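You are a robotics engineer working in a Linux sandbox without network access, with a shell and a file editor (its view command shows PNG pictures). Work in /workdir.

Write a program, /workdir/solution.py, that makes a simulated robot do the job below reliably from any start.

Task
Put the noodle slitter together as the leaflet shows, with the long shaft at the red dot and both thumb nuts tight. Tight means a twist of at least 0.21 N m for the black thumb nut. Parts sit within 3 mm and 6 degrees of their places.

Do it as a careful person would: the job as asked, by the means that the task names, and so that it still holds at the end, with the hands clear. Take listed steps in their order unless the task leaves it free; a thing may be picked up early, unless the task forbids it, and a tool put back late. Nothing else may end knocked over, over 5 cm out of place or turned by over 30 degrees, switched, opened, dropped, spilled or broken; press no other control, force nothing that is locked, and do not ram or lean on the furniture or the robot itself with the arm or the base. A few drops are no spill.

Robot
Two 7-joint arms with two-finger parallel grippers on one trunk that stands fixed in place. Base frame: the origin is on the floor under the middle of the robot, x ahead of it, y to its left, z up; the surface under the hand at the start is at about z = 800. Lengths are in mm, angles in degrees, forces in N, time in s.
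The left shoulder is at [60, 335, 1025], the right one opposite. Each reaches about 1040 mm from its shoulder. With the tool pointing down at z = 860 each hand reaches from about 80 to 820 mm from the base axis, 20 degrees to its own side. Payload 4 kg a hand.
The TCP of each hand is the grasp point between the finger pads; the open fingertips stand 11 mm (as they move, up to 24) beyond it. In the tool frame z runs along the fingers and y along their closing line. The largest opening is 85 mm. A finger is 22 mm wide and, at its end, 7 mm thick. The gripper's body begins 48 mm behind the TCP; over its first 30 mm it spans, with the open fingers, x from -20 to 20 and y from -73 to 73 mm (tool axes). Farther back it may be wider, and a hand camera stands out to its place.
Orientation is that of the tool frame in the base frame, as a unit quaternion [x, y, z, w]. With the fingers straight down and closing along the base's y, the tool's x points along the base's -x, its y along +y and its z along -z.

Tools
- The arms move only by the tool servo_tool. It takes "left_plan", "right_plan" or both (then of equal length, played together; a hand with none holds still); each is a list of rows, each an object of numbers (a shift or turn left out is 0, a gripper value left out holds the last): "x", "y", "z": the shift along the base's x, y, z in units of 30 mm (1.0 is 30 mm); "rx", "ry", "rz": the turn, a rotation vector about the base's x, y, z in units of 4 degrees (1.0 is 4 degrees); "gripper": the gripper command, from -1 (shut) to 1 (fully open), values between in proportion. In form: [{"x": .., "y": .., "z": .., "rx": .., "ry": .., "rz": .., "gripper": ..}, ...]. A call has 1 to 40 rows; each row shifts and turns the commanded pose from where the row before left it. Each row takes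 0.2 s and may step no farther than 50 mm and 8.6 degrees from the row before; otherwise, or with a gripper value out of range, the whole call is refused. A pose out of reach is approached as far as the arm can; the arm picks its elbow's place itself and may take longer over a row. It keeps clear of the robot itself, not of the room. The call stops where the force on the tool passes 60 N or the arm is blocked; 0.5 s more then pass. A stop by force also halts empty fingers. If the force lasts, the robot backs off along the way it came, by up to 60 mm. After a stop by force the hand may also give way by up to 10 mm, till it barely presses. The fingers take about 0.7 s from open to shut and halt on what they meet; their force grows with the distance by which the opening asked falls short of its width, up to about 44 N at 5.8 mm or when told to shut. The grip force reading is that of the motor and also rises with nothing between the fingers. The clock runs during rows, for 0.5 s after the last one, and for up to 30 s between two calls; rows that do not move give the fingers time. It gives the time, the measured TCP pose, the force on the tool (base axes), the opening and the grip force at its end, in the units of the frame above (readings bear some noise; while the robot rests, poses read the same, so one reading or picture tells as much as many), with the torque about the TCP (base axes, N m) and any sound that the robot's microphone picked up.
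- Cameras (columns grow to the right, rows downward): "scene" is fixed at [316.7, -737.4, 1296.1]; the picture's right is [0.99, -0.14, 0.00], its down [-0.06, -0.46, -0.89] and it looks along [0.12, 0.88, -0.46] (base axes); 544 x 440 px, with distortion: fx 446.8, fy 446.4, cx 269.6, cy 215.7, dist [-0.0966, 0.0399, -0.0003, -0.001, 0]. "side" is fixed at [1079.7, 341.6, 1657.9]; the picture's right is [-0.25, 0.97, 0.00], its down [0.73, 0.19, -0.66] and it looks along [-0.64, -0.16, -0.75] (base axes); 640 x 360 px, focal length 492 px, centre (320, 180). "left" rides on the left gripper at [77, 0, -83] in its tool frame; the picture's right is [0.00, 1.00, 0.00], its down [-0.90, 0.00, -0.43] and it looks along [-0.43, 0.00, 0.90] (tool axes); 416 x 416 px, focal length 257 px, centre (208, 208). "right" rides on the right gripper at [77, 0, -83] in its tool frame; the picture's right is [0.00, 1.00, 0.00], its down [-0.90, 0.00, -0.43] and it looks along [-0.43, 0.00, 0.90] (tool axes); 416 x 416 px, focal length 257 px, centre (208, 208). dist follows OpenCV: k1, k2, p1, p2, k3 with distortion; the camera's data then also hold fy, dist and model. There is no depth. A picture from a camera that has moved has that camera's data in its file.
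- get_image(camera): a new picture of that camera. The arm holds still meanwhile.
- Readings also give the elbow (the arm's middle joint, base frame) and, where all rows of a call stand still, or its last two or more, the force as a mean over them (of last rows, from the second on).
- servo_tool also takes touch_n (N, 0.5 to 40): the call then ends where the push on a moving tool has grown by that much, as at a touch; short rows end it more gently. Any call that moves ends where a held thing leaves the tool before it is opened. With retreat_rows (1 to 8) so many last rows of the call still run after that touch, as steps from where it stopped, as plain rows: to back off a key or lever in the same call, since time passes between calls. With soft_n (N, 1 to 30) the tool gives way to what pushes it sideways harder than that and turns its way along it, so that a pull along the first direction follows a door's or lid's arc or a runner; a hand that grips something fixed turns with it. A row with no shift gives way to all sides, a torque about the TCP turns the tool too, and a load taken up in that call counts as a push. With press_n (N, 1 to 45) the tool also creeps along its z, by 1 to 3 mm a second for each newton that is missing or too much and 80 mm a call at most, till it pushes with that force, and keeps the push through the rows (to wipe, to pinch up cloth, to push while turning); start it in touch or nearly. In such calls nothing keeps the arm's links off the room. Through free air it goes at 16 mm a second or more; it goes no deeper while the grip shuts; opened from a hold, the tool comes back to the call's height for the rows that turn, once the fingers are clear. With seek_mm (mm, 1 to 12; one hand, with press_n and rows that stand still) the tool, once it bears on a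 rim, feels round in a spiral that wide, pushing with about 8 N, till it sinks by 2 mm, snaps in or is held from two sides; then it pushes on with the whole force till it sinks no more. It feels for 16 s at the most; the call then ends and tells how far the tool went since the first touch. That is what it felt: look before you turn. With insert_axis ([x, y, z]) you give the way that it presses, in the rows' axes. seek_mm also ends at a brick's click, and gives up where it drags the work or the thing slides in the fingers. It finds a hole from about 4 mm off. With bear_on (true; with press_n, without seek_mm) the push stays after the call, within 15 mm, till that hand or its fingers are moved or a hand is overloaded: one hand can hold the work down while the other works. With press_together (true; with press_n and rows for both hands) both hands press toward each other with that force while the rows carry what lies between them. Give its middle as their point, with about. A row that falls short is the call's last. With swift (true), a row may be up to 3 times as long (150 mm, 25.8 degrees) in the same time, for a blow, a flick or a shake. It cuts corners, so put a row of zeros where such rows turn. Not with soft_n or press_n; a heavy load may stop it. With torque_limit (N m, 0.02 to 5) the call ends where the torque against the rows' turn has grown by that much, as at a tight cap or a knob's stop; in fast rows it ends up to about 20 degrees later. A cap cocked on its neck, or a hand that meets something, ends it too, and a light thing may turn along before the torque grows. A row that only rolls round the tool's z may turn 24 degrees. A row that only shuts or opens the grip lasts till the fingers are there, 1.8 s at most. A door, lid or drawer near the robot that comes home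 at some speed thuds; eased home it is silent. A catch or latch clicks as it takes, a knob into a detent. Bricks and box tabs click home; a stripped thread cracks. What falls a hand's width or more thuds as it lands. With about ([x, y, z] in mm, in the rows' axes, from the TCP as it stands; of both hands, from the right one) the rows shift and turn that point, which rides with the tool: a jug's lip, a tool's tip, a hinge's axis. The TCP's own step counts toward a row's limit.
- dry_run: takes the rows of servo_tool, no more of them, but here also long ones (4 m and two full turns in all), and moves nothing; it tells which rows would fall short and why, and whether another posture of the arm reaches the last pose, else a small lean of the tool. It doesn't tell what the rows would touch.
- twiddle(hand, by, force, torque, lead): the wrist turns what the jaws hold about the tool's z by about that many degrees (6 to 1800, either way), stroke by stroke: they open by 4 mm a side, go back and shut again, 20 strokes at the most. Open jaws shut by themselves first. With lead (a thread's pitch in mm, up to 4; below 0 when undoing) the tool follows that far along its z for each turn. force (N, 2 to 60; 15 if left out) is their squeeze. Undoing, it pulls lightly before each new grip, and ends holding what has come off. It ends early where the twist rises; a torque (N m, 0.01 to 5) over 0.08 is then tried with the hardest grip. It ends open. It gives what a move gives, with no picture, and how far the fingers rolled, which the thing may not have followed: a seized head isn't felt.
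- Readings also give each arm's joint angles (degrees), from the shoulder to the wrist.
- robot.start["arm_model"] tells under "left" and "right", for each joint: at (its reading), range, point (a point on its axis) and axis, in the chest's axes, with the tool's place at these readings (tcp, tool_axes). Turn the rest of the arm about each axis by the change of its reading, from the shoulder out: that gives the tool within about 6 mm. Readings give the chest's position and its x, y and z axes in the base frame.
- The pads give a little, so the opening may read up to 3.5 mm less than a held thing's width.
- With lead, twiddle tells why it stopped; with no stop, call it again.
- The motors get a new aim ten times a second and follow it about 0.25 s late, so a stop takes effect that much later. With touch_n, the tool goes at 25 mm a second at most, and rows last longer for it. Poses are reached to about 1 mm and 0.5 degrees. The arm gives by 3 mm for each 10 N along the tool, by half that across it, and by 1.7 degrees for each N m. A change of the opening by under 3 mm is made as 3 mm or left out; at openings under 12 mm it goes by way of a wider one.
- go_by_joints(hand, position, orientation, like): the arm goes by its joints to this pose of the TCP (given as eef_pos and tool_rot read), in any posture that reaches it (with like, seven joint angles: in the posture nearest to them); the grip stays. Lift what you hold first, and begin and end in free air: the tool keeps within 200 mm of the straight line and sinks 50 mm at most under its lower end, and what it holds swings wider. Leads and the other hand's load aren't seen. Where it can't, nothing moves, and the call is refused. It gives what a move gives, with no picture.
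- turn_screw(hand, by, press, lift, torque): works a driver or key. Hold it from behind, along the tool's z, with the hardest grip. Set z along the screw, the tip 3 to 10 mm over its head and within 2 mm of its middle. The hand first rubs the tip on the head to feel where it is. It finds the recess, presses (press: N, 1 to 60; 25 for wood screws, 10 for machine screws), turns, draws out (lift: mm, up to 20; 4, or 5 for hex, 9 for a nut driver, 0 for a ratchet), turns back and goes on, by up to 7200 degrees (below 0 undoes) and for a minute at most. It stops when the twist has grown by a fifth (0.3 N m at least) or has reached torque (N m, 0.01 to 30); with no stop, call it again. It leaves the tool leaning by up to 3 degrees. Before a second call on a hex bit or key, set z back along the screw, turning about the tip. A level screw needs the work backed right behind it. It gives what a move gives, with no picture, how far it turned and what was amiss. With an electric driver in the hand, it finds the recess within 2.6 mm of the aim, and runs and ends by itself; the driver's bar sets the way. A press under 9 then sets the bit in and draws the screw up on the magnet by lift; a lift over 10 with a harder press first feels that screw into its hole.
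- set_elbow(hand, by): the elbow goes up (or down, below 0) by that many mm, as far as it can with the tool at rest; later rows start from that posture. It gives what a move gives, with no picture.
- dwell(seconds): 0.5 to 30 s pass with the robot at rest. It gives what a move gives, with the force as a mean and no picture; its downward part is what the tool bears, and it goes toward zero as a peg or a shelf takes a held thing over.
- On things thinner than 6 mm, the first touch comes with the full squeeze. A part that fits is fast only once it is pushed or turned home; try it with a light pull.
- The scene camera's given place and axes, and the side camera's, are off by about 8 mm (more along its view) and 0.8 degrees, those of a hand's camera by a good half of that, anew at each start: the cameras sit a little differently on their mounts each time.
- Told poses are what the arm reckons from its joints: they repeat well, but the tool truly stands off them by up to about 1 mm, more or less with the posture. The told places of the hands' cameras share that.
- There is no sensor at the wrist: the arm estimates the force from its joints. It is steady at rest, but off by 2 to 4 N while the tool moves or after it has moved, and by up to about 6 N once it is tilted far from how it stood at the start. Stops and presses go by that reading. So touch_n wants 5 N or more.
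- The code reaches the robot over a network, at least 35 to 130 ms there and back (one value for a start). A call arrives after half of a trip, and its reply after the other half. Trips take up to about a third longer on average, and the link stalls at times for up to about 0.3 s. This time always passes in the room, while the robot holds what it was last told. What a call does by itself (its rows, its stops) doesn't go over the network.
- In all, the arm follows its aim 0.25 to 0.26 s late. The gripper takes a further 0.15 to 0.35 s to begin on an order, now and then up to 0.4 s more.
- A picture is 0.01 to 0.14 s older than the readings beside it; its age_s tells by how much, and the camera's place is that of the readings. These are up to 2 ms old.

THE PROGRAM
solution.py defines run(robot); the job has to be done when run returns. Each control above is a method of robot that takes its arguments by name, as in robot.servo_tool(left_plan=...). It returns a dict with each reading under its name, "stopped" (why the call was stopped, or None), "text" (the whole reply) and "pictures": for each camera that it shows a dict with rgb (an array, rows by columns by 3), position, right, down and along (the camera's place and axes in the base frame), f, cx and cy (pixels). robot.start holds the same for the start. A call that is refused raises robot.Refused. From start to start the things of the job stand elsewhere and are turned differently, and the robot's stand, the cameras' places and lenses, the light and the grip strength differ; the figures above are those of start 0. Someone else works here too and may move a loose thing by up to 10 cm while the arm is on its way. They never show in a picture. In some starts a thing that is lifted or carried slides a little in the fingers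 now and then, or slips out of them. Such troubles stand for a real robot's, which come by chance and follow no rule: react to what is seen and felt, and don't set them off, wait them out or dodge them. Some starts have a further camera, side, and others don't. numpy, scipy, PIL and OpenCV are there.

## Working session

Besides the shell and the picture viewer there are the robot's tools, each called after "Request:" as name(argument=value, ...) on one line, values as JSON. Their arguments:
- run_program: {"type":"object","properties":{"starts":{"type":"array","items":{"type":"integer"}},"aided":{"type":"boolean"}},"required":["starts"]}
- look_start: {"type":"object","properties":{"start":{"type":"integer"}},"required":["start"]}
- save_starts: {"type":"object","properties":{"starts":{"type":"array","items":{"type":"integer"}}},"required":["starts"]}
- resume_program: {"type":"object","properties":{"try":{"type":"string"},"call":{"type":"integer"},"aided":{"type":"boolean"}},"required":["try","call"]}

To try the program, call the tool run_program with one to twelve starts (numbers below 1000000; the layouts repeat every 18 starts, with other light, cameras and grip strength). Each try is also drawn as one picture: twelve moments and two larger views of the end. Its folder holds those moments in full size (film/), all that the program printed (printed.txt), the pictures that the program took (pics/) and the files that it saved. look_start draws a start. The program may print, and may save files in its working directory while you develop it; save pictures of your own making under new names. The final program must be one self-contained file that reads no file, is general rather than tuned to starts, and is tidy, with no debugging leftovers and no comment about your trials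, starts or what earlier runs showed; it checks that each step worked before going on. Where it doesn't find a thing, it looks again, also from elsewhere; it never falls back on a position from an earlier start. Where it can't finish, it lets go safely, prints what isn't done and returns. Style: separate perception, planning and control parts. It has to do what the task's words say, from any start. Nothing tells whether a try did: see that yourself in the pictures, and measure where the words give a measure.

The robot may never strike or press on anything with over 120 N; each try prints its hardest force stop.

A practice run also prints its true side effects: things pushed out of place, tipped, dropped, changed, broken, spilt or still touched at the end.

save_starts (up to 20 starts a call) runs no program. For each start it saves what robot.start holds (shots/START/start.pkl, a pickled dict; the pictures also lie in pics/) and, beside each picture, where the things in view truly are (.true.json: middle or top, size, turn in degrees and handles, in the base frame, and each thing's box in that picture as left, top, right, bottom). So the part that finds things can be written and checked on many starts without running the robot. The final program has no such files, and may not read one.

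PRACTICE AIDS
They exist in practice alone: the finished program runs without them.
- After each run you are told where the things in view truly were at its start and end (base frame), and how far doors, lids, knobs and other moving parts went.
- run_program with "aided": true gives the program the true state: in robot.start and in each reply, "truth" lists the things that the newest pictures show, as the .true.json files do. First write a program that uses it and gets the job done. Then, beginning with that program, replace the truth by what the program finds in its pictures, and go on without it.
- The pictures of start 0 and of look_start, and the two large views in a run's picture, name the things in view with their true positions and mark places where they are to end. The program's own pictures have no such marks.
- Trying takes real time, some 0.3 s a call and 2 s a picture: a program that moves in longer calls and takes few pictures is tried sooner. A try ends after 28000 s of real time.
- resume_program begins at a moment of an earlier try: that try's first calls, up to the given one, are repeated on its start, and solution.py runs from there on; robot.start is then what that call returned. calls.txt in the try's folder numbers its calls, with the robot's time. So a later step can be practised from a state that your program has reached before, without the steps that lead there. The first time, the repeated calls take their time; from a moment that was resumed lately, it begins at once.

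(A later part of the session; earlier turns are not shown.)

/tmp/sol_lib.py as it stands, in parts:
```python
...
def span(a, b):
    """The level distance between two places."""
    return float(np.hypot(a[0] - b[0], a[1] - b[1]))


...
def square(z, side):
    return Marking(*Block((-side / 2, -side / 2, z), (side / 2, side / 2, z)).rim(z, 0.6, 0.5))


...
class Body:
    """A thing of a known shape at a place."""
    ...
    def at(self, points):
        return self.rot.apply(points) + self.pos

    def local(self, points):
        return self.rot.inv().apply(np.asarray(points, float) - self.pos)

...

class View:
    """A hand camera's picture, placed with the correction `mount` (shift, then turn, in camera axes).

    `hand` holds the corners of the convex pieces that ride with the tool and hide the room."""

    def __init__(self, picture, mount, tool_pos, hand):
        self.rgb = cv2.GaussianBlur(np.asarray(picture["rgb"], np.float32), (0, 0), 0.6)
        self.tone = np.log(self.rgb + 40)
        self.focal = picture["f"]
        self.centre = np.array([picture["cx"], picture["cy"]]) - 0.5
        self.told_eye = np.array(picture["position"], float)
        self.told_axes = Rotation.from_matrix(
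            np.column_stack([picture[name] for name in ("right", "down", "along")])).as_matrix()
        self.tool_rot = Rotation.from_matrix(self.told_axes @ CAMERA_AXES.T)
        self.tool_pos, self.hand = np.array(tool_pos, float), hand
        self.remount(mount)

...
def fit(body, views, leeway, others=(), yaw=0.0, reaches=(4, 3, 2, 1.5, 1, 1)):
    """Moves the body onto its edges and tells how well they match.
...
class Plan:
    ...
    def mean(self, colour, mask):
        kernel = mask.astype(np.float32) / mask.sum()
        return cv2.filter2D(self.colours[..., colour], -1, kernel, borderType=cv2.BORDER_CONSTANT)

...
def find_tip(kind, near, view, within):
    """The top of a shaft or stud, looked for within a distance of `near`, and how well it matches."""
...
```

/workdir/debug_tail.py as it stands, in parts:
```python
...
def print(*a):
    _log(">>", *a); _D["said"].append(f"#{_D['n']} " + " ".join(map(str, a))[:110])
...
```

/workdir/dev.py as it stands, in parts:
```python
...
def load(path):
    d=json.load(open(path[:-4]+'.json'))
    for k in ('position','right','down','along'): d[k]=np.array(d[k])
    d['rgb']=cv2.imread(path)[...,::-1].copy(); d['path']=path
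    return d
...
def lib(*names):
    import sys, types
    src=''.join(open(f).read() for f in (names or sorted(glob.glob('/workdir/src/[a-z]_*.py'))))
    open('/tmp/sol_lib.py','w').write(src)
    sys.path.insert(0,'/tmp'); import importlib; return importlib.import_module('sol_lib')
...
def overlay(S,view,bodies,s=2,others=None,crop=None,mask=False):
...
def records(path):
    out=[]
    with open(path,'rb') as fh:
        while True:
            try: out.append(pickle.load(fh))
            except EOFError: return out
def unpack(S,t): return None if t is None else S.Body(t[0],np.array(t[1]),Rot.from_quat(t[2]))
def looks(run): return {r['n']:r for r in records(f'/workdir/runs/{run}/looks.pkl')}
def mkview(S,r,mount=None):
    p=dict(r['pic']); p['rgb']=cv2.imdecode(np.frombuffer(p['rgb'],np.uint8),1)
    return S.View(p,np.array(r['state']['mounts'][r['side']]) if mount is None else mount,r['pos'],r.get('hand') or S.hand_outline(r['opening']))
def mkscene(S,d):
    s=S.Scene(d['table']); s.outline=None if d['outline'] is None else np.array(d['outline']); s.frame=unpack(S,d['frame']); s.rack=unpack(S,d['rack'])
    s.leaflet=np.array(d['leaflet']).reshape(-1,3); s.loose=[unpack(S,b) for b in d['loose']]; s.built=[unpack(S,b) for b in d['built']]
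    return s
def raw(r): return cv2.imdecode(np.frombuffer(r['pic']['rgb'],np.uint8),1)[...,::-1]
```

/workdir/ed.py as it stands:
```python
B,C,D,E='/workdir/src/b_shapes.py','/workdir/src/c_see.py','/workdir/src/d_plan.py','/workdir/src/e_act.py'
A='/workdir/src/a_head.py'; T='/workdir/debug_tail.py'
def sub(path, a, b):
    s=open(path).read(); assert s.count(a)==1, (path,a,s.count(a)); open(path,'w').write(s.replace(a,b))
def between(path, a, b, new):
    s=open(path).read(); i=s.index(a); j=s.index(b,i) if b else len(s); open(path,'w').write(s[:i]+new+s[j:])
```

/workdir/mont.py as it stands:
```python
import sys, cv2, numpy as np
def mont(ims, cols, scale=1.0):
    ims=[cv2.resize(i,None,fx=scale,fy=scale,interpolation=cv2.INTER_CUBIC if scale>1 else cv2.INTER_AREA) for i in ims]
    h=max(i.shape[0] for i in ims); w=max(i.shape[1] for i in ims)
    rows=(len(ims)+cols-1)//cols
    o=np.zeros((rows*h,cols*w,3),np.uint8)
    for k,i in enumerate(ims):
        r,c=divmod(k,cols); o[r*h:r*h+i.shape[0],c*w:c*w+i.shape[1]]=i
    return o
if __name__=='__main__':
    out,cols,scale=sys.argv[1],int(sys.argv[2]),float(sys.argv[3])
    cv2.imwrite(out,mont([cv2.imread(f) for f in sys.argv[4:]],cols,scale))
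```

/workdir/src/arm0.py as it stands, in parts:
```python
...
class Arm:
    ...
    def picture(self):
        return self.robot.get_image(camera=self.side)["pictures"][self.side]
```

```bash
cd /workdir; awk '/step 10 build/,/step 12 build/' runs/023_start56/log.txt | cut -c1-230;  awk '/step 12 build/,/step 13 build/' runs/023_start53/log.txt | cut -c1-230
```

```text
== call 230 t=473.9 step 10 build spacer
  fit#232 refit_loose spacer m=0.87 pos [282.41 -50.36 800.34] d [-0.9   1.99  0.  ] yaw 0.0 (+0.0) tilt 0.0 TRUE [283.0, -51.0, 806.0] foot 800.0 yaw 112.0 tilt 0
  #234 servo_tool {'touch_n': 8.0} pos [282.2, -51.2, 827.0] F [0.1, -0.9, -0.4] Tz 0.26 w 50.4 stop=  
  #235 grip 0 -> 31.7 pos [282.2 -51.2 827.1]
  fit#238 find_load spacer m=0.48 pos [427.36 247.65 960.35] d [-0.1  -0.04  0.  ] yaw -6.9 (+0.0) tilt 0.3 TRUE [427.0, 246.0, 967.0] foot 960.0 yaw 105.0 tilt 0
  fit#238 find_load spacer m=0.71 pos [427.37 247.39 961.44] d [-0.1  -0.3   1.09] yaw -6.9 (+0.0) tilt 0.8 TRUE [427.0, 246.0, 967.0] foot 960.0 yaw 105.0 tilt 0
  fit#238 trim_frame frame m=0.72 pos [431.32 238.25 800.34] d [-0.16 -0.01  0.  ] yaw -66.4 (+0.0) tilt 0.0 TRUE [431.0, 238.0, 865.0] foot 800.0 yaw -67.0 tilt 0
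  tip#238 square tip m=0.77 off [1.02 0.88 0.  ] yaw 20.7
  #240 line_up in 1: err [0.12 0.09 0.4 ] yaw -0.05 lean -0.2
  #241 servo_tool {'touch_n': 6} pos [441.0, 218.5, 962.2] F [1.0, 0.4, -0.7] Tz 0.12 w 31.7 stop=  
  #242 servo_tool {'touch_n': 8.0} pos [439.1, 219.5, 901.5] F [-0.3, 1.2, 3.9] Tz 0.39 w 31.7 stop=  
  release spacer at [19.69 -0.46 74.4 ]
  #243 grip 48 -> 47.5 pos [439.1 219.3 901.6]
  fit#246 refit_frame frame m=0.71 pos [431.25 238.11 800.34] d [-0.07 -0.14  0.  ] yaw -66.4 (-0.0) tilt 0.0 TRUE [431.0, 238.0, 865.0] foot 800.0 yaw -67.0 tilt 0
  fit#246 find_built spacer m=0.75 pos [439.   218.74 876.53] d [-0.24 -1.04  1.38] yaw -66.4 (+0.0) tilt 0.4 TRUE [439.0, 219.0, 881.0] foot 875.0 yaw 103.0 tilt 0
== call 246 t=501.9 step 11 build ring
  fit#248 refit_loose ring m=0.76 pos [362.63 670.5  800.34] d [-0.69 -0.16  0.  ] yaw 0.0 (+0.0) tilt 0.0 TRUE [363.0, 670.0, 806.0] foot 800.0 yaw -12.0 tilt 0
  #250 servo_tool {'touch_n': 8.0} pos [362.4, 670.1, 824.6] F [-0.2, -0.5, 0.0] Tz 0.22 w 64.3 stop=  
  #251 grip 0 -> 46.1 pos [362.3 670.4 825.3]
  fit#254 find_load ring m=0.41 pos [410.81 282.85 960.04] d [0.09 0.04 0.  ] yaw -110.8 (+0.0) tilt 0.4 TRUE [411.0, 282.0, 966.0] foot 960.0 yaw -123.0 tilt 0
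  fit#254 find_load ring m=0.77 pos [410.57 282.68 961.24] d [-0.15 -0.13  1.2 ] yaw -110.8 (+0.0) tilt 0.4 TRUE [411.0, 282.0, 966.0] foot 960.0 yaw -123.0 tilt 0
  fit#254 trim_frame frame m=0.80 pos [431.42 238.18 800.34] d [0.17 0.06 0.  ] yaw -66.4 (+0.0) tilt 0.0 TRUE [431.0, 238.0, 865.0] foot 800.0 yaw -67.0 tilt 0
  tip#254 round tip m=0.69 off [ 1.54 -0.12  0.  ] yaw -0.0
  #256 line_up in 1: err [-0.12  0.42  0.6 ] yaw 0.27 lean 0.1
  #257 servo_tool {'touch_n': 6} pos [423.8, 255.7, 939.7] F [0.9, -0.6, -0.4] Tz 0.23 w 46.1 stop=  
  #258 servo_tool {'touch_n': 8.0} pos [424.2, 255.7, 911.7] F [-0.2, 0.4, 0.4] Tz 0.27 w 46.1 stop=row 9 (left hand): TOUCH  
  #260 servo_tool {'touch_n': 8.0} pos [424.2, 255.9, 911.7] F [-1.5, 0.9, -0.1] Tz 0.09 w 46.1 stop=row 2 (left hand): TOUCH  
  #262 servo_tool {'press_n': 10, 'seek_mm': 2} pos [424.6, 256.5, 911.0] F [-3.0, 1.7, 5.4] Tz 0.03 w 46.1 stop= ['ouch: [0.4, 0.5, -0.5]'] the left tool went since the first touch: [0.4, 0.5, -0.5]
  #263 servo_tool {'touch_n': 8.0} pos [425.4, 256.5, 910.9] F [-1.0, 0.5, -1.1] Tz 0.02 w 46.1 stop=row 2 (left hand): TOUCH  
>> Trouble with the ring: the ring stands 11 mm too high
== call 264 t=549.5 step 11 recover ring
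  #265 grip 85 -> 85.2 pos [ 329.5 -479.7 1120.1]
  #266 servo_tool {'touch_n': 10} pos [425.9, 256.4, 985.5] F [0.5, 0.0, -2.7] Tz 0.05 w 46.1 stop=  
  fit#268 find_load ring m=0.66 pos [411.01 283.47 960.74] d [-0.34 -0.15  0.  ] yaw -110.7 (+0.0) tilt 0.5 TRUE [411.0, 282.0, 967.0] foot 960.0 yaw -123.0 tilt 2
  fit#268 find_load ring m=0.75 pos [411.02 283.02 961.71] d [-0.33 -0.6   0.97] yaw -110.8 (-0.0) tilt 1.8 TRUE [411.0, 282.0, 967.0] foot 960.0 yaw -123.0 tilt 2
  fit#268 trim_frame frame m=0.81 pos [431.51 237.9  800.34] d [ 0.09 -0.27  0.  ] yaw -66.4 (+0.0) tilt 0.0 TRUE [431.0, 238.0, 865.0] foot 800.0 yaw -67.0 tilt 0
  tip#268 round tip m=0.70 off [1.78 1.58 0.  ] yaw -0.0
  #272 line_up in 3: err [ 0.09  0.48 -0.7 ] yaw 0.11 lean 0.1
  #273 servo_tool {'touch_n': 6} pos [426.0, 255.8, 940.2] F [0.5, -1.2, -1.6] Tz 0.36 w 46.1 stop=  
  #274 servo_tool {'touch_n': 8.0} pos [424.5, 256.4, 900.1] F [-0.1, -0.5, 0.5] Tz 0.25 w 46.1 stop=row 10 (left hand): TOUCH  
  release ring at [-19.58   0.87  74.8 ]
  #276 grip 62 -> 61.9 pos [424.5 256.4 900.1]
  fit#279 refit_frame frame m=0.72 pos [431.38 238.26 800.34] d [-0.13  0.36  0.  ] yaw -66.5 (-0.0) tilt 0.0 TRUE [431.0, 238.0, 865.0] foot 800.0 yaw -67.0 tilt 0
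  fit#279 find_built ring m=0.80 pos [424.12 255.66 877.05] d [ 0.73 -0.94  1.9 ] yaw -66.4 (+0.0) tilt 0.4 TRUE [424.0, 255.0, 881.0] foot 875.0 yaw -123.0 tilt 0
== call 279 t=572.0 step 12 build gear
== call 390 t=837.8 step 12 build gear
  fit#392 refit_loose gear m=0.74 pos [492.74 -61.71 800.14] d [-0.73  1.37  0.  ] yaw 4.2 (-0.9) tilt 0.0 TRUE [493.0, -62.0, 806.0] foot 800.0 yaw 27.0 tilt 0
  #394 servo_tool {'touch_n': 8.0} pos [493.0, -61.3, 824.6] F [-0.9, -0.4, -1.0] Tz 0.05 w 63.3 stop=  
  #395 grip 0 -> 43.5 pos [492.9 -61.3 824.6]
  fit#398 find_load gear m=0.25 pos [519.46 225.59 960.77] d [-0.2  -0.    0.02] yaw -43.5 (+0.3) tilt 0.5 TRUE [521.0, 226.0, 971.0] foot 964.0 yaw -10.0 tilt 0
  fit#398 find_load gear m=0.25 pos [519.83 226.25 961.82] d [0.17 0.65 1.07] yaw -44.4 (-0.6) tilt 3.3 TRUE [521.0, 226.0, 971.0] foot 964.0 yaw -10.0 tilt 0
>> Trouble with the gear: the gear does not sit well in the fingers
== call 398 t=852.1 step 12 recover gear
  #399 grip 77 -> 77.1 pos [ 329.8 -479.7 1119.7]
  fit#401 find_load gear m=0.21 pos [519.35 225.19 959.48] d [0.01 0.   0.03] yaw -31.7 (-0.0) tilt 0.3 TRUE [520.0, 226.0, 970.0] foot 963.0 yaw -10.0 tilt 0
  fit#401 find_load gear m=0.39 pos [519.33 226.72 962.26] d [-0.    1.54  2.81] yaw -32.1 (-0.4) tilt 7.3 TRUE [520.0, 226.0, 970.0] foot 963.0 yaw -10.0 tilt 0
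  fit#401 trim_frame frame m=0.69 pos [520.46 175.07 800.14] d [-0.39 -0.43  0.  ] yaw -88.7 (+0.0) tilt 0.0 TRUE [522.0, 175.0, 865.0] foot 800.0 yaw -89.0 tilt 0
  tip#401 round tip m=0.82 off [-0.18 -0.98  0.  ] yaw -0.0
  #403 line_up in 1: err [ 0.27 -0.26 -0.07] yaw 0.19 lean -7.9
  #404 servo_tool {'touch_n': 6} pos [519.5, 196.6, 936.6] F [-2.1, 0.3, -0.8] Tz 0.1 w 43.5 stop=  
  #405 servo_tool {'touch_n': 8.0} pos [519.9, 196.8, 935.9] F [-1.6, 1.0, -0.8] Tz 0.05 w 43.5 stop=row 3 (left hand): TOUCH  
  #407 servo_tool {'touch_n': 8.0} pos [519.6, 196.7, 935.5] F [-0.5, 0.8, -0.4] Tz -0.04 w 43.5 stop=row 3 (left hand): TOUCH  
  #409 servo_tool {'press_n': 10, 'seek_mm': 2} pos [517.4, 196.7, 928.5] F [-0.7, -0.5, -1.4] Tz 0.05 w 43.5 stop=row 3 (left hand): it sank and bears again, or is held from two sides ['uch: [-2.7, 0.9, -7.0]'] the left tool went
  #411 servo_tool {'touch_n': 8.0} pos [519.4, 196.9, 909.6] F [-1.2, -1.1, -0.3] Tz 0.02 w 43.5 stop=row 6 (left hand): TOUCH  
  release gear at [-20.43  -0.61  87.83]
  #413 grip 60 -> 59.7 pos [519.3 196.9 909.6]
  fit#416 refit_frame frame m=0.68 pos [520.65 175.45 800.14] d [0.19 0.38 0.  ] yaw -88.7 (-0.1) tilt 0.0 TRUE [522.0, 175.0, 865.0] foot 800.0 yaw -89.0 tilt 0
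  fit#416 find_built gear m=0.72 pos [519.64 195.24 887.55] d [-0.55 -0.21  0.41] yaw -77.3 (+0.6) tilt 0.4 TRUE [520.0, 195.0, 893.0] foot 887.0 yaw -10.0 tilt 0
== call 416 t=879.9 step 13 build gear
```

```bash
cd /workdir; grep "frame m=\|stock\|== call" runs/023_start58/log.txt | cut -c1-150 | sed 's/tilt 0.0 TRUE/T/; s/foot.*//' | awk '!/== call/{print}' | cut -c1-140; ls -la runs/023_start58
```

```text
  stock table 794.7 (array([502.91, 239.43, 794.68]), 8.0) (array([565.37, 442.32, 794.68]), -82.7) 20 built 0 lack {}
  stock table 799.8 (array([502.1 , 238.81, 799.79]), 7.9) (array([563.66, 441.  , 799.79]), -82.8) 20 built 0 lack {}
  fit#52 trim_frame frame m=0.51 pos [501.85 238.26 799.79] d [-0.25 -0.55  0.  ] yaw 7.9 (+0.0) T [503.0, 239.0, 865.0] 
  fit#65 refit_frame frame m=0.54 pos [501.8  238.56 799.79] d [-0.05  0.3   0.  ] yaw 7.8 (-0.2) T [503.0, 239.0, 865.0] 
  fit#75 trim_frame frame m=0.46 pos [501.25 238.15 799.79] d [-0.55 -0.42  0.  ] yaw 7.8 (+0.0) T [503.0, 239.0, 865.0] 
  fit#88 refit_frame frame m=0.51 pos [501.52 238.61 799.79] d [0.28 0.46 0.  ] yaw 8.0 (+0.2) T [503.0, 239.0, 865.0] 
  fit#96 trim_frame frame m=0.51 pos [501.41 238.27 799.79] d [-0.11 -0.35  0.  ] yaw 7.9 (+0.0) T [503.0, 239.0, 865.0] 
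  fit#106 refit_frame frame m=0.47 pos [501.22 238.81 799.79] d [-0.19  0.55  0.  ] yaw 8.2 (+0.3) T [503.0, 239.0, 865.0] 
  fit#114 trim_frame frame m=0.50 pos [501.94 238.61 799.79] d [ 0.72 -0.21  0.  ] yaw 8.0 (+0.0) T [503.0, 239.0, 865.0] 
  fit#122 refit_frame frame m=0.48 pos [501.9  238.71 799.79] d [-0.03  0.11  0.  ] yaw 8.1 (+0.1) T [503.0, 239.0, 865.0] 
  fit#130 trim_frame frame m=0.51 pos [501.92 238.15 799.79] d [ 0.01 -0.56  0.  ] yaw 8.0 (+0.0) T [503.0, 239.0, 865.0] 
  fit#140 refit_frame frame m=0.45 pos [501.15 238.81 799.79] d [-0.77  0.66  0.  ] yaw 8.2 (+0.1) T [503.0, 239.0, 865.0] 
  fit#148 trim_frame frame m=0.47 pos [501.94 238.49 799.79] d [ 0.8  -0.31  0.  ] yaw 8.0 (+0.0) T [503.0, 239.0, 865.0] 
  fit#156 refit_frame frame m=0.53 pos [501.88 238.24 799.79] d [-0.06 -0.25  0.  ] yaw 7.9 (-0.2) T [503.0, 239.0, 865.0] 
  fit#164 trim_frame frame m=0.60 pos [501.42 237.51 799.79] d [-0.46 -0.73  0.  ] yaw 8.0 (+0.0) T [503.0, 239.0, 865.0] 
  fit#172 refit_frame frame m=0.50 pos [501.83 238.29 799.79] d [0.41 0.79 0.  ] yaw 7.9 (-0.1) T [503.0, 239.0, 865.0] 
  stock table 799.8 (array([501.83, 238.29, 799.79]), 8.0) (array([563.55, 440.71, 799.79]), -82.9) 13 built 7 lack {}
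  fit#226 trim_frame frame m=0.58 pos [502.08 237.77 799.79] d [ 0.25 -0.52  0.  ] yaw 8.0 (+0.0) T [503.0, 239.0, 865.0] 
  fit#236 refit_frame frame m=0.53 pos [501.6  238.24 799.79] d [-0.48  0.46  0.  ] yaw 7.6 (-0.4) T [503.0, 239.0, 865.0] 
  fit#244 trim_frame frame m=0.58 pos [501.31 237.8  799.79] d [-0.29 -0.44  0.  ] yaw 8.0 (+0.0) T [503.0, 239.0, 865.0] 
  fit#252 refit_frame frame m=0.47 pos [500.97 238.64 799.79] d [-0.33  0.84  0.  ] yaw 8.2 (+0.2) T [503.0, 239.0, 865.0] 
  fit#260 trim_frame frame m=0.46 pos [501.98 238.82 799.79] d [1.01 0.18 0.  ] yaw 8.0 (+0.0) T [503.0, 239.0, 865.0] 
  fit#269 refit_frame frame m=0.46 pos [501.76 238.88 799.79] d [-0.22  0.06  0.  ] yaw 8.1 (+0.0) T [503.0, 239.0, 865.0] 
  fit#277 trim_frame frame m=0.50 pos [501.43 238.26 799.79] d [-0.33 -0.62  0.  ] yaw 8.1 (+0.0) T [503.0, 239.0, 865.0] 
  fit#287 refit_frame frame m=0.48 pos [501.   238.94 799.79] d [-0.43  0.67  0.  ] yaw 8.3 (+0.2) T [503.0, 239.0, 865.0] 
  fit#295 trim_frame frame m=0.46 pos [502.   239.41 799.79] d [1.   0.48 0.  ] yaw 8.1 (+0.0) T [503.0, 239.0, 865.0] 
  fit#306 refit_frame frame m=0.45 pos [501.64 239.51 799.79] d [-0.36  0.09  0.  ] yaw 8.4 (+0.3) T [503.0, 239.0, 865.0] 
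  fit#314 trim_frame frame m=0.48 pos [501.88 239.59 799.79] d [0.24 0.08 0.  ] yaw 8.1 (+0.0) T [503.0, 239.0, 865.0] 
  fit#327 refit_frame frame m=0.46 pos [501.36 239.42 799.79] d [-0.52 -0.16  0.  ] yaw 8.4 (+0.3) T [503.0, 239.0, 865.0] 
  fit#335 trim_frame frame m=0.48 pos [500.64 239.53 799.79] d [-0.72  0.11  0.  ] yaw 8.1 (+0.0) T [503.0, 239.0, 865.0] 
  fit#344 refit_frame frame m=0.50 pos [501.04 239.47 799.79] d [ 0.4  -0.07  0.  ] yaw 8.5 (+0.4) T [503.0, 239.0, 865.0] 
  fit#352 trim_frame frame m=0.49 pos [501.59 239.08 799.79] d [ 0.55 -0.38  0.  ] yaw 8.2 (+0.0) T [503.0, 239.0, 865.0] 
  fit#365 refit_frame frame m=0.64 pos [501.45 240.2  799.79] d [-0.14  1.12  0.  ] yaw 7.4 (-0.8) T [503.0, 239.0, 865.0] 
  fit#373 trim_frame frame m=0.51 pos [502.   239.78 799.79] d [ 0.55 -0.42  0.  ] yaw 8.2 (+0.0) T [503.0, 239.0, 865.0] 
  fit#383 refit_frame frame m=0.62 pos [501.48 240.19 799.79] d [-0.53  0.41  0.  ] yaw 7.6 (-0.7) T [503.0, 239.0, 865.0] 
  fit#404 trim_frame frame m=0.47 pos [501.08 239.75 799.79] d [-0.4  -0.44  0.  ] yaw 8.2 (+0.0) T [503.0, 239.0, 865.0] 
  fit#414 refit_frame frame m=0.64 pos [500.16 240.23 799.79] d [-0.93  0.48  0.  ] yaw 7.9 (-0.4) T [503.0, 239.0, 865.0] 
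  fit#422 trim_frame frame m=0.46 pos [500.24 239.66 799.79] d [ 0.08 -0.57  0.  ] yaw 8.2 (+0.0) T [503.0, 239.0, 865.0] 
  fit#454 refit_frame frame m=0.57 pos [499.57 239.91 799.79] d [-0.66  0.25  0.  ] yaw 7.8 (-0.5) T [503.0, 239.0, 865.0] 
  fit#462 trim_frame frame m=0.50 pos [500.03 240.04 799.79] d [0.45 0.13 0.  ] yaw 8.1 (+0.0) T [503.0, 239.0, 865.0] 
  fit#500 refit_frame frame m=0.62 pos [502.04 240.55 799.79] d [2.02 0.51 0.  ] yaw 7.7 (-0.4) T [503.0, 239.0, 865.0] 
  fit#508 trim_frame frame m=0.52 pos [502.56 240.64 799.79] d [0.52 0.08 0.  ] yaw 7.9 (+0.0) T [503.0, 239.0, 865.0] 
  fit#524 refit_frame frame m=0.45 pos [500.28 239.36 799.79] d [-2.27 -1.28  0.  ] yaw 8.3 (+0.4) T [503.0, 239.0, 865.0] 
total 27164
drwxr-xr-x  2 agent agent     4096 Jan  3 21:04 .
drwxr-xr-x 68 agent agent     4096 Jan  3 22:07 ..
-rw-r--r--  1 agent agent  1031928 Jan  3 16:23 background.npy
-rw-r--r--  1 agent agent    11831 Jan  1  1970 calls.txt
-rw-r--r--  1 agent agent  1135177 Jan  1  1970 film.png
-rw-r--r--  1 agent agent   189016 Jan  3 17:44 fits.pkl
-rw-r--r--  1 agent agent    37725 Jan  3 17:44 log.txt
-rw-r--r--  1 agent agent 24789979 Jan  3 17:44 looks.pkl
-rw-r--r--  1 agent agent      164 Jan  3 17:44 printed.txt
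-rw-r--r--  1 agent agent   109616 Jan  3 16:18 solution.py
-rw-r--r--  1 agent agent   480549 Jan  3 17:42 states.pkl
```

```bash
cd /workdir; python3 - <<'E'
from dev import *
S=lib(); L=looks('023_start58'); F=records('runs/023_start58/fits.pkl'); ims=[]
print(L[422]['state']['mounts'])
for n in (106,140,422,524):
    r=L[n]; v=mkview(S,r); fs=[f for f in F if f['n']==n]
    bs=[unpack(S,f['after']) for f in fs]; fr=[f for f in fs if f['after'][0]=='frame'][0]
    ims.append(overlay(S,v,[unpack(S,fr['after'])]+[b for b in bs if 'tip' in b.kind],3,others=[unpack(S,o) for o in fr['others']],crop=(unpack(S,fr['after']).at((0,0,60)),300)))
cv2.imwrite('v/a.png',mont(ims,2))
E
for s in 51 52 53 54 55 56 57 58; do grep "refit_frame" runs/023_start$s/log.txt | sed 's/.*m=\([0-9.]*\).*/\1/' | sort | awk -v s=$s '{a[NR]=$1} END{print s, a[1], a[int(NR/2)], a[NR]}'; done
```

```text
{'right': [2.1276568847862367, 1.4203896742111872, 9.21038434325755, 0.009179972986870226, -0.011554342441340161, 0.0057229398427973656], 'left': [-2.7650014573098005, -0.3148107489604663, -7.020149321786233, -0.003599135761407213, -0.007658197519285605, -0.005636851447141417]}
51 0.61 0.67 0.77
52 0.62 0.68 0.75
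53 0.56 0.70 0.76
54 0.66 0.69 0.77
55 0.71 0.74 0.83
56 0.67 0.72 0.74
57 0.72 0.76 0.85
58 0.45 0.50 0.64
```

View /workdir/v/a.png

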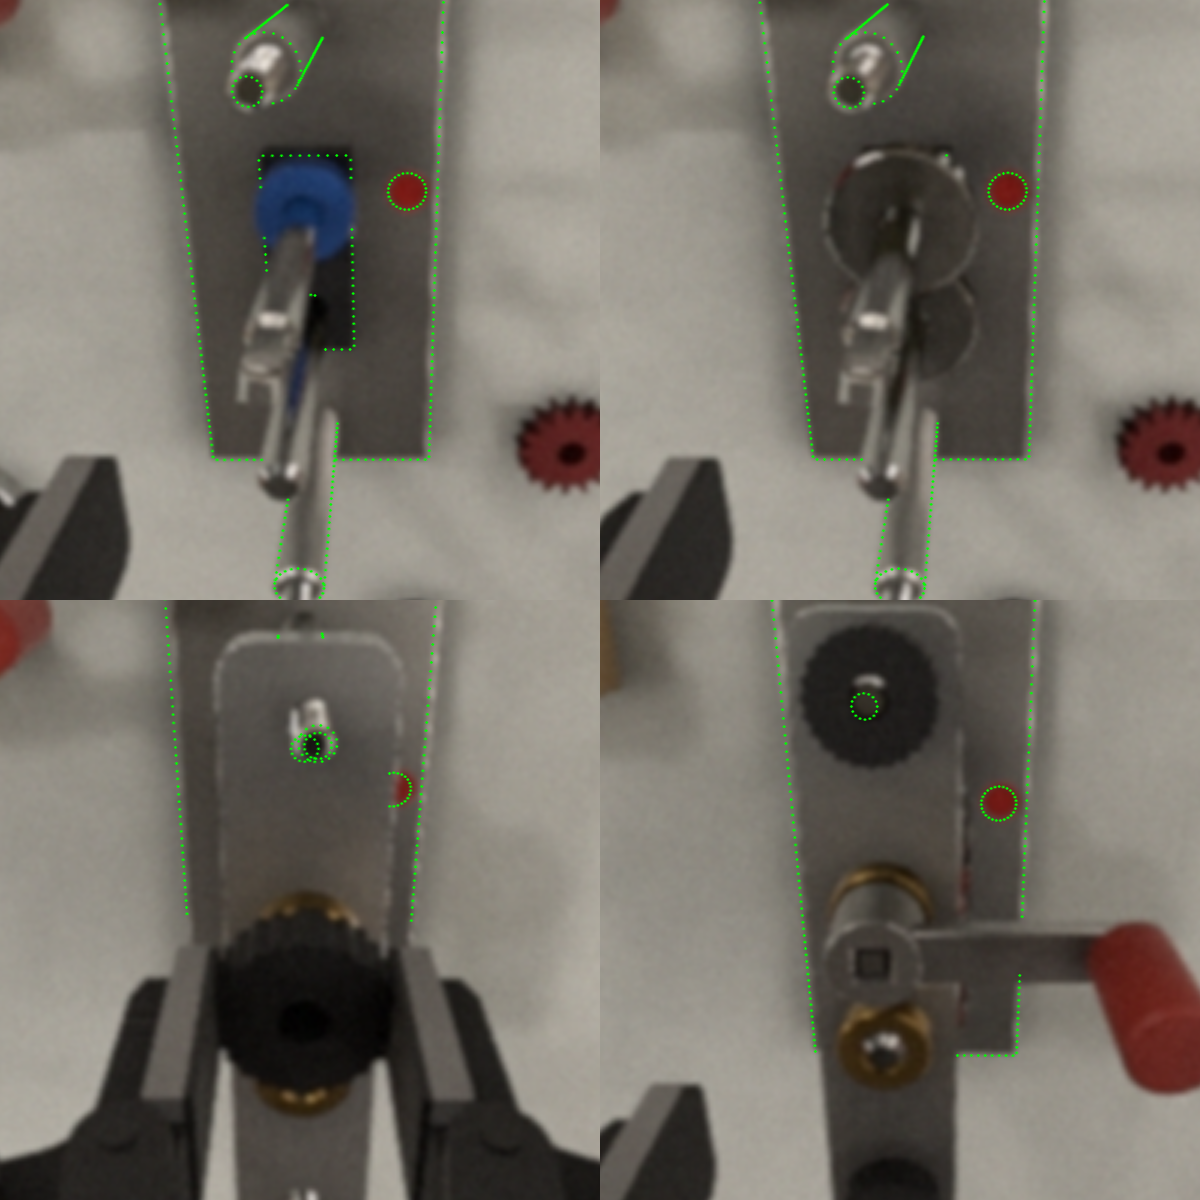

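```bash
cd /workdir; cat > t23.py <<'E'
from dev import *
import re,os,sys
S=lib()
for d in sorted(glob.glob('runs/0*_start*')):
    if not os.path.exists(d+'/fits.pkl') or int(d[5:8])<int(sys.argv[1]): continue
    F=records(d+'/fits.pkl')
    if len(F)<100: continue
    g={}
    for f in F:
        k=(f['why'][:10],f['after'][0][:6]) if f['why'] in('tip',) else (f['why'][:10],)
        g.setdefault(k,{}); g[k][f['n']]=max(g[k].get(f['n'],0),f['m'])
    sh=''
    if os.path.exists(d+'/looks.pkl'):
        with open(d+'/looks.pkl','rb') as fh:
            rs=[pickle.load(fh) for _ in range(12)]
        q=[]
        for r in rs[5:]:
            im=raw(r).astype(np.float32).mean(2)
            G=lambda s:np.hypot(*np.gradient(cv2.GaussianBlur(im,(0,0),s)))
            a,b=G(0.6),G(2.0); q.append((np.percentile(a,99.5)/np.percentile(b,99.5),np.median(im),np.median(np.abs(im-cv2.GaussianBlur(im,(0,0),2)))))
        sh=np.median(q,0)
    print(d[5:],sh,' '.join(f"{k[-1]}:{min(v.values()):.2f}/{np.median(list(v.values())):.2f}" for k,v in sorted(g.items())))
E
python3 t23.py 14
```

```text
015_start27 [  1.8 149.    0.7] find_built:0.24/0.65 find_load:0.53/0.66 refit_fram:0.49/0.57 refit_loos:0.00/0.67 round :0.58/0.69 square:0.40/0.44 stud t:0.35/0.38
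015_start28 [  2.52 162.     1.53] find_built:0.19/0.80 find_load:0.61/0.71 refit_fram:0.71/0.79 refit_loos:0.61/0.85 round :0.69/0.75 square:0.60/0.74 stud t:0.68/0.70
015_start29 [  2.03 156.     0.97] find_built:0.24/0.70 find_load:0.52/0.72 refit_fram:0.64/0.70 refit_loos:0.61/0.78 round :0.64/0.74 square:0.52/0.74 stud t:0.52/0.53
015_start30 [  1.7  186.     1.26] find_built:0.12/0.57 find_load:0.47/0.61 refit_fram:0.44/0.54 refit_loos:0.49/0.64 round :0.53/0.61 square:0.43/0.51
015_start31 [  1.79 165.     0.73] find_built:0.23/0.64 find_load:0.43/0.70 refit_fram:0.55/0.61 refit_loos:0.49/0.70 round :0.59/0.66 square:0.43/0.57 stud t:0.40/0.47
015_start32 [  2.52 184.67   1.2 ] find_built:0.72/0.79 find_load:0.41/0.79 refit_fram:0.66/0.77 refit_loos:0.42/0.84 round :0.71/0.80 square:0.75/0.81 stud t:0.77/0.81
015_start33 [  2.17 180.33   1.44] find_built:0.18/0.48 find_load:0.62/0.77 refit_fram:0.61/0.71 refit_loos:0.59/0.81 round :0.75/0.79 square:0.69/0.72
019_start43 [  2.22 150.33   0.76] find_built:0.67/0.75 find_load:0.53/0.72 refit_fram:0.67/0.74 refit_loos:0.67/0.78 round :0.68/0.75 square:0.64/0.71 stud t:0.58/0.63
019_start44 [  2.26 169.67   0.69] find_built:0.64/0.74 find_load:0.65/0.73 refit_fram:0.69/0.76 refit_loos:0.60/0.83 round :0.72/0.79 square:0.71/0.76 stud t:0.73/0.75
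019_start45 [  2.32 161.33   1.  ] find_built:0.64/0.78 find_load:0.63/0.75 refit_fram:0.70/0.76 refit_loos:0.62/0.81 round :0.65/0.83 square:0.55/0.62 stud t:0.69/0.70
019_start46 [  2.09 185.67   0.88] find_built:0.60/0.74 find_load:0.49/0.69 refit_fram:0.58/0.70 refit_loos:0.61/0.80 round :0.68/0.73 square:0.53/0.59 stud t:0.56/0.57
019_start47 [  1.67 141.67   0.82] find_built:0.50/0.61 find_load:0.41/0.65 refit_fram:0.46/0.52 refit_loos:0.53/0.63 round :0.51/0.55 square:0.38/0.45
019_start48 [  1.99 171.33   0.73] find_built:0.66/0.73 find_load:0.58/0.68 refit_fram:0.56/0.66 refit_loos:0.58/0.77 round :0.66/0.75 square:0.59/0.67 stud t:0.52/0.55
023_start51  find_built:0.64/0.75 find_load:0.54/0.73 refit_fram:0.61/0.67 refit_loos:0.58/0.77 round :0.72/0.81 square:0.62/0.76 stud t:0.68/0.68 trim_frame:0.65/0.70
023_start52 [  2.03 170.     1.9 ] find_built:0.58/0.68 find_load:0.40/0.69 refit_fram:0.62/0.68 refit_loos:0.52/0.75 round :0.55/0.65 square:0.54/0.61 stud t:0.44/0.48 trim_frame:0.58/0.67
023_start53  find_built:0.24/0.71 find_load:0.22/0.68 refit_fram:0.56/0.70 refit_loos:0.56/0.75 round :0.54/0.71 square:0.59/0.70 stud t:0.51/0.53 trim_frame:0.24/0.68
023_start54 [  2.14 147.67   0.85] find_built:0.67/0.74 find_load:0.55/0.71 refit_fram:0.66/0.69 refit_loos:0.53/0.77 round :0.62/0.74 square:0.67/0.69 stud t:0.61/0.64 trim_frame:0.63/0.69
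023_start55 [  2.28 158.     0.81] find_built:0.65/0.76 find_load:0.57/0.75 refit_fram:0.71/0.74 refit_loos:0.60/0.82 round :0.75/0.80 square:0.70/0.83 stud t:0.66/0.73 trim_frame:0.67/0.78
023_start56 [  2.23 156.     0.75] find_built:0.72/0.76 find_load:0.59/0.74 refit_fram:0.67/0.72 refit_loos:0.56/0.78 round :0.68/0.73 square:0.59/0.77 stud t:0.64/0.65 trim_frame:0.68/0.77
023_start57 [  2.45 154.     0.77] find_built:0.66/0.79 find_load:0.70/0.77 refit_fram:0.72/0.76 refit_loos:0.61/0.86 round :0.75/0.82 square:0.60/0.76 stud t:0.68/0.70 trim_frame:0.69/0.77
023_start58 [  1.73 149.67   1.32] find_built:0.50/0.61 find_load:0.43/0.61 refit_fram:0.45/0.50 refit_loos:0.42/0.67 round :0.58/0.60 square:0.49/0.56 stud t:0.46/0.49 trim_frame:0.46/0.50
```

```bash
cd /workdir; cat > t24.py <<'E'
from dev import *
def blur_of(rgb):
    grey=np.asarray(rgb,np.float32).mean(2)
    fine,coarse=(np.hypot(*np.gradient(cv2.GaussianBlur(grey,(0,0),s))) for s in (0.6,2.0))
    crest=(coarse>np.percentile(coarse,99))
    ratio=np.median(cv2.dilate(fine,np.ones((3,3),np.uint8))[crest]/cv2.dilate(coarse,np.ones((3,3),np.uint8))[crest])
    return (4.33-0.69*ratio**2)/(ratio**2-1)
for d in ['023_start58','019_start47','015_start30','015_start27','015_start31','019_start48','023_start52','023_start54','023_start57','015_start28']:
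    L=list(looks(d).values())
    for side in ('left','right'):
        q=np.array([blur_of(raw(r)) for r in L if r['side']==side]); print(d,side,np.percentile(q,[0,10,50,90,100]),q[:6])
E
python3 t24.py
```

```text
023_start58 left [0.71 0.76 0.79 0.87 0.97] [0.85 0.8  0.78 0.81 0.79 0.83]
023_start58 right [-0.19 -0.19 -0.13 -0.06 -0.02] [-0.14 -0.19 -0.08 -0.02 -0.1  -0.13]
019_start47 left [0.86 0.9  0.95 0.98 1.08] [0.91 0.91 0.92 0.9  0.92 0.87]
019_start47 right [0.63 0.64 0.66 0.7  0.73] [0.63 0.65 0.73 0.66 0.69 0.64]
015_start30 left [0.84 0.87 0.9  0.96 1.02] [0.89 0.9  0.88 0.87 0.84 0.88]
015_start30 right [0.   0.01 0.04 0.07 0.13] [0.03 0.   0.03 0.04 0.01 0.05]
015_start27 left [0.57 0.62 0.68 0.7  0.71] [0.62 0.65 0.58 0.65 0.66 0.59]
015_start27 right [-0.19 -0.19 -0.13 -0.1  -0.08] [-0.11 -0.19 -0.12 -0.08 -0.14 -0.14]
015_start31 left [0.49 0.5  0.54 0.57 0.65] [0.57 0.5  0.49 0.5  0.52 0.55]
015_start31 right [0.57 0.58 0.65 0.69 0.7 ] [0.65 0.58 0.68 0.7  0.67 0.62]
019_start48 left [0.15 0.17 0.19 0.2  0.23] [0.19 0.18 0.18 0.17 0.21 0.2 ]
019_start48 right [0.27 0.27 0.29 0.31 0.32] [0.29 0.28 0.29 0.32 0.28 0.28]
023_start52 left [0.17 0.19 0.23 0.25 0.26] [0.21 0.2  0.17 0.18 0.26 0.2 ]
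023_start52 right [0.01 0.02 0.06 0.07 0.07] [0.06 0.01 0.07 0.04 0.07 0.05]
023_start54 left [0.11 0.12 0.13 0.15 0.25] [0.12 0.12 0.11 0.12 0.16 0.12]
023_start54 right [0.5  0.5  0.55 0.57 0.59] [0.5  0.52 0.55 0.5  0.56 0.55]
023_start57 left [-0.24 -0.22 -0.16 -0.1  -0.06] [-0.2  -0.22 -0.22 -0.22 -0.09 -0.15]
023_start57 right [-0.12 -0.09 -0.05 -0.02 -0.01] [-0.06 -0.12 -0.04 -0.03 -0.06 -0.01]
015_start28 left [-0.23 -0.22 -0.18 -0.15 -0.06] [-0.17 -0.22 -0.23 -0.23 -0.08 -0.15]
015_start28 right [0.06 0.09 0.1  0.13 0.19] [0.1  0.1  0.1  0.19 0.06 0.1 ]
```

```bash
cd /workdir; python3 - <<'E'
from ed import *
sub(C,'''class View:
    """A hand camera's''','''def evenly_sharp(rgb):
    """The picture with its grain smoothed and its blur undone, so that edges look alike in all cameras."""
    fine, coarse = (cv2.GaussianBlur(np.asarray(rgb, np.float32), (0, 0), sigma) for sigma in (0.6, 2.0))
    slopes = [cv2.dilate(np.hypot(*np.gradient(image.mean(2))), np.ones((3, 3), np.uint8)) for image in (fine, coarse)]
    crests = slopes[1] > np.percentile(slopes[1], 98.5)
    gain = np.median(slopes[0][crests] / slopes[1][crests]) ** 2 if crests.any() else 9.0
    blur = np.clip(3.64 / max(gain - 1, 1.0) - 0.55, 0, 1.5)
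    return np.maximum(fine + np.float32(SHARPEN * blur) * (fine - cv2.GaussianBlur(fine, (0, 0), 1.0)), 0)


SHARPEN = 1.5


class View:
    """A hand camera's''')
sub(C,'''cv2.GaussianBlur(np.asarray(picture["rgb"], np.float32), (0, 0), 0.6)''','''evenly_sharp(picture["rgb"])''')
E
cat > t25.py <<'E'
from dev import *
import sys
S=lib()
def true_of(r,body,name):
    T=r['truth']; T=T.get('things',[]) if isinstance(T,dict) else (T or [])
    T=[t for t in T if name in t['name']]
    if T:
        t=min(T,key=lambda t:np.hypot(*(np.array(t['centre'])-body.middle)[:2])); return t
for d in sys.argv[2:]:
    L=looks(d); F=records(f'runs/{d}/fits.pkl')
    for k in eval(sys.argv[1]):
        S.SHARPEN=k; V={}; g={}; e={}; neg=[]; tips=[]
        for f in F:
            if f['why'] not in('refit_frame','refit_loose','find_built','tip') or f['m']<0.35: continue
            r=L[f['n']]; v=V.get(f['n']) or V.setdefault(f['n'],mkview(S,r))
            b=unpack(S,f['before']); o=[unpack(S,x) for x in f['others']]; key=f['why']
            if key=='tip':
                sc=mkscene(S,r['state']); x=sc.frame.local(b.pos)[0]; x=np.sign(x)*(20 if abs(x)<50 else 75)
                near=np.r_[sc.frame.at((x,0,0))[:2],b.pos[2]]
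                t,m=S.find_tip(b.kind,near,v,3 if 'stud' in b.kind else 8); key=b.kind[:4]
                if S.span(t.pos,b.pos)>0.5: tips.append((f['n'],key,(t.pos-b.pos)[:2].round(1).tolist()))
            else:
                m=S.fit(b,[v],(1,1,2,1,1,5) if key=='find_built' else S.ON_TABLE,o)
                t=true_of(r,b,b.kind.split()[0])
                if t and 'shaft' not in b.kind and S.span(t['centre'],b.middle)<6: e.setdefault(key,[]).append(S.span(t['centre'],b.middle))
                if key=='find_built' and b.kind in('ring','spacer'):
                    c=S.Body('ring' if b.kind=='spacer' else 'spacer',b.pos+[0,0,12.2]); neg.append(S.fit(c,[v],(1,1,2,1,1,5),o+[b]))
            g.setdefault(key,[]).append(m)
        print(d,k,' '.join(f"{a[-5:]}:{min(v):.2f}/{np.median(v):.2f}" for a,v in sorted(g.items())),'err',{a[-5:]:round(float(np.sqrt(np.mean(np.square(v)))),2) for a,v in sorted(e.items())},'neg',np.round(np.percentile(neg,[50,100]),2),tips)
E
python3 t25.py "(0,1,1.75,2.5,3.5)" 023_start58 019_start47 015_start30 023_start52
```

```text
023_start58 0 built:0.50/0.60 frame:0.45/0.50 loose:0.38/0.66 roun:0.57/0.60 squa:0.49/0.56 stud:0.43/0.46 err {'built': 1.35, 'frame': 1.97, 'loose': 1.49} neg [0.22 0.38] [(422, 'stud', [-0.4, 2.2])]
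023_start58 1 built:0.45/0.63 frame:0.50/0.57 loose:0.44/0.70 roun:0.61/0.64 squa:0.56/0.60 stud:0.51/0.51 err {'built': 1.38, 'frame': 1.91, 'loose': 1.49} neg [0.28 0.44] [(422, 'stud', [-0.1, 1.7])]
023_start58 1.75 built:0.39/0.65 frame:0.53/0.61 loose:0.48/0.71 roun:0.62/0.65 squa:0.55/0.61 stud:0.52/0.53 err {'built': 1.38, 'frame': 1.85, 'loose': 1.49} neg [0.32 0.48] [(335, 'squa', [-0.1, 0.7]), (422, 'stud', [-0.1, 1.7])]
023_start58 2.5 built:0.42/0.68 frame:0.54/0.65 loose:0.51/0.73 roun:0.64/0.66 squa:0.56/0.61 stud:0.54/0.55 err {'built': 1.33, 'frame': 1.83, 'loose': 1.49} neg [0.37 0.51] [(335, 'squa', [-0.1, 0.7]), (404, 'squa', [0.0, 0.8]), (422, 'stud', [-0.1, 1.7]), (462, 'stud', [-1.4, 1.4])]
023_start58 3.5 built:0.46/0.68 frame:0.56/0.68 loose:0.56/0.74 roun:0.65/0.67 squa:0.57/0.62 stud:0.57/0.58 err {'built': 1.32, 'frame': 1.82, 'loose': 1.49} neg [0.41 0.54] [(226, 'roun', [0.8, 0.7]), (314, 'roun', [-1.6, 2.0]), (335, 'squa', [-0.2, 0.7]), (404, 'squa', [0.1, 0.7]), (422, 'stud', [1.5, 1.9]), (462, 'stud', [-1.4, 1.3])]
019_start47 0 built:0.50/0.60 frame:0.46/0.52 loose:0.44/0.62 roun:0.51/0.55 squa:0.44/0.46 err {'built': 1.56, 'frame': 0.87, 'loose': 1.28} neg [0.21 0.33] [(255, 'roun', [-0.0, 0.7]), (337, 'squa', [2.3, 5.9])]
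019_start47 1 built:0.48/0.65 frame:0.51/0.58 loose:0.53/0.67 roun:0.60/0.63 squa:0.49/0.55 err {'built': 1.43, 'frame': 0.86, 'loose': 1.28} neg [0.24 0.37] [(169, 'squa', [-1.4, 0.3]), (233, 'squa', [-1.3, 0.3]), (255, 'roun', [-0.1, 0.6]), (337, 'squa', [2.4, 5.6])]
019_start47 1.75 built:0.42/0.68 frame:0.54/0.61 loose:0.58/0.69 roun:0.62/0.65 squa:0.53/0.60 err {'built': 1.41, 'frame': 0.74, 'loose': 1.28} neg [0.27 0.4 ] [(110, 'squa', [-1.3, 0.3]), (169, 'squa', [-1.3, 0.4]), (233, 'squa', [-1.3, 0.3]), (255, 'roun', [-0.1, 0.6]), (337, 'squa', [2.4, 5.6])]
019_start47 2.5 built:0.44/0.70 frame:0.57/0.64 loose:0.61/0.70 roun:0.64/0.67 squa:0.56/0.65 err {'built': 1.41, 'frame': 0.75, 'loose': 1.28} neg [0.32 0.44] [(110, 'squa', [-1.3, 0.3]), (169, 'squa', [-1.3, 0.4]), (233, 'squa', [-1.3, 0.4]), (255, 'roun', [-0.1, 0.7]), (337, 'squa', [0.9, 6.0])]
019_start47 3.5 built:0.47/0.72 frame:0.59/0.66 loose:0.62/0.71 roun:0.65/0.69 squa:0.56/0.68 err {'built': 1.42, 'frame': 0.76, 'loose': 1.28} neg [0.34 0.48] [(110, 'squa', [-1.3, 0.3]), (169, 'squa', [-1.3, 0.4]), (255, 'roun', [-0.1, 0.7]), (337, 'squa', [0.9, 5.9])]
015_start30 0 built:0.49/0.60 frame:0.44/0.54 loose:0.37/0.63 roun:0.54/0.61 squa:0.43/0.50 err {'built': 1.29, 'frame': 1.34, 'loose': 1.49} neg [0.18 0.27] [(212, 'squa', [0.2, 0.6])]
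015_start30 1 built:0.55/0.64 frame:0.51/0.61 loose:0.41/0.67 roun:0.60/0.66 squa:0.52/0.56 err {'built': 1.26, 'frame': 1.27, 'loose': 1.49} neg [0.23 0.33] []
015_start30 1.75 built:0.57/0.67 frame:0.56/0.64 loose:0.44/0.70 roun:0.60/0.67 squa:0.55/0.59 err {'built': 1.25, 'frame': 1.24, 'loose': 1.49} neg [0.26 0.38] [(212, 'squa', [0.2, 0.5])]
015_start30 2.5 built:0.59/0.69 frame:0.60/0.67 loose:0.46/0.71 roun:0.60/0.66 squa:0.60/0.61 err {'built': 1.25, 'frame': 1.22, 'loose': 1.49} neg [0.31 0.43] []
015_start30 3.5 built:0.59/0.71 frame:0.63/0.69 loose:0.48/0.71 roun:0.61/0.66 squa:0.63/0.63 err {'built': 1.25, 'frame': 1.2, 'loose': 1.49} neg [0.35 0.48] [(136, 'squa', [0.4, 1.2])]
023_start52 0 built:0.55/0.67 frame:0.62/0.68 loose:0.47/0.75 roun:0.56/0.64 squa:0.54/0.59 stud:0.44/0.47 err {'built': 1.16, 'frame': 0.93, 'loose': 0.96} neg [0.27 0.44] []
023_start52 1 built:0.57/0.69 frame:0.65/0.71 loose:0.51/0.76 roun:0.58/0.66 squa:0.57/0.64 stud:0.45/0.51 err {'built': 1.14, 'frame': 0.92, 'loose': 0.96} neg [0.31 0.48] [(168, 'squa', [0.8, -0.1])]
023_start52 1.75 built:0.48/0.71 frame:0.67/0.73 loose:0.53/0.77 roun:0.59/0.70 squa:0.60/0.66 stud:0.50/0.54 err {'built': 1.09, 'frame': 0.89, 'loose': 0.96} neg [0.32 0.5 ] [(118, 'roun', [0.6, 0.0]), (168, 'squa', [0.8, -0.1])]
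023_start52 2.5 built:0.50/0.72 frame:0.70/0.74 loose:0.55/0.78 roun:0.60/0.71 squa:0.62/0.67 stud:0.51/0.55 err {'built': 1.07, 'frame': 0.87, 'loose': 0.96} neg [0.36 0.53] [(118, 'roun', [0.6, 0.0]), (168, 'squa', [0.9, -0.1]), (200, 'squa', [0.5, -0.0])]
023_start52 3.5 built:0.55/0.74 frame:0.71/0.76 loose:0.58/0.79 roun:0.61/0.75 squa:0.65/0.68 stud:0.56/0.58 err {'built': 1.08, 'frame': 0.86, 'loose': 0.96} neg [0.38 0.56] [(118, 'roun', [-0.6, -0.2]), (168, 'squa', [0.9, -0.1]), (200, 'squa', [0.5, -0.1])]
```

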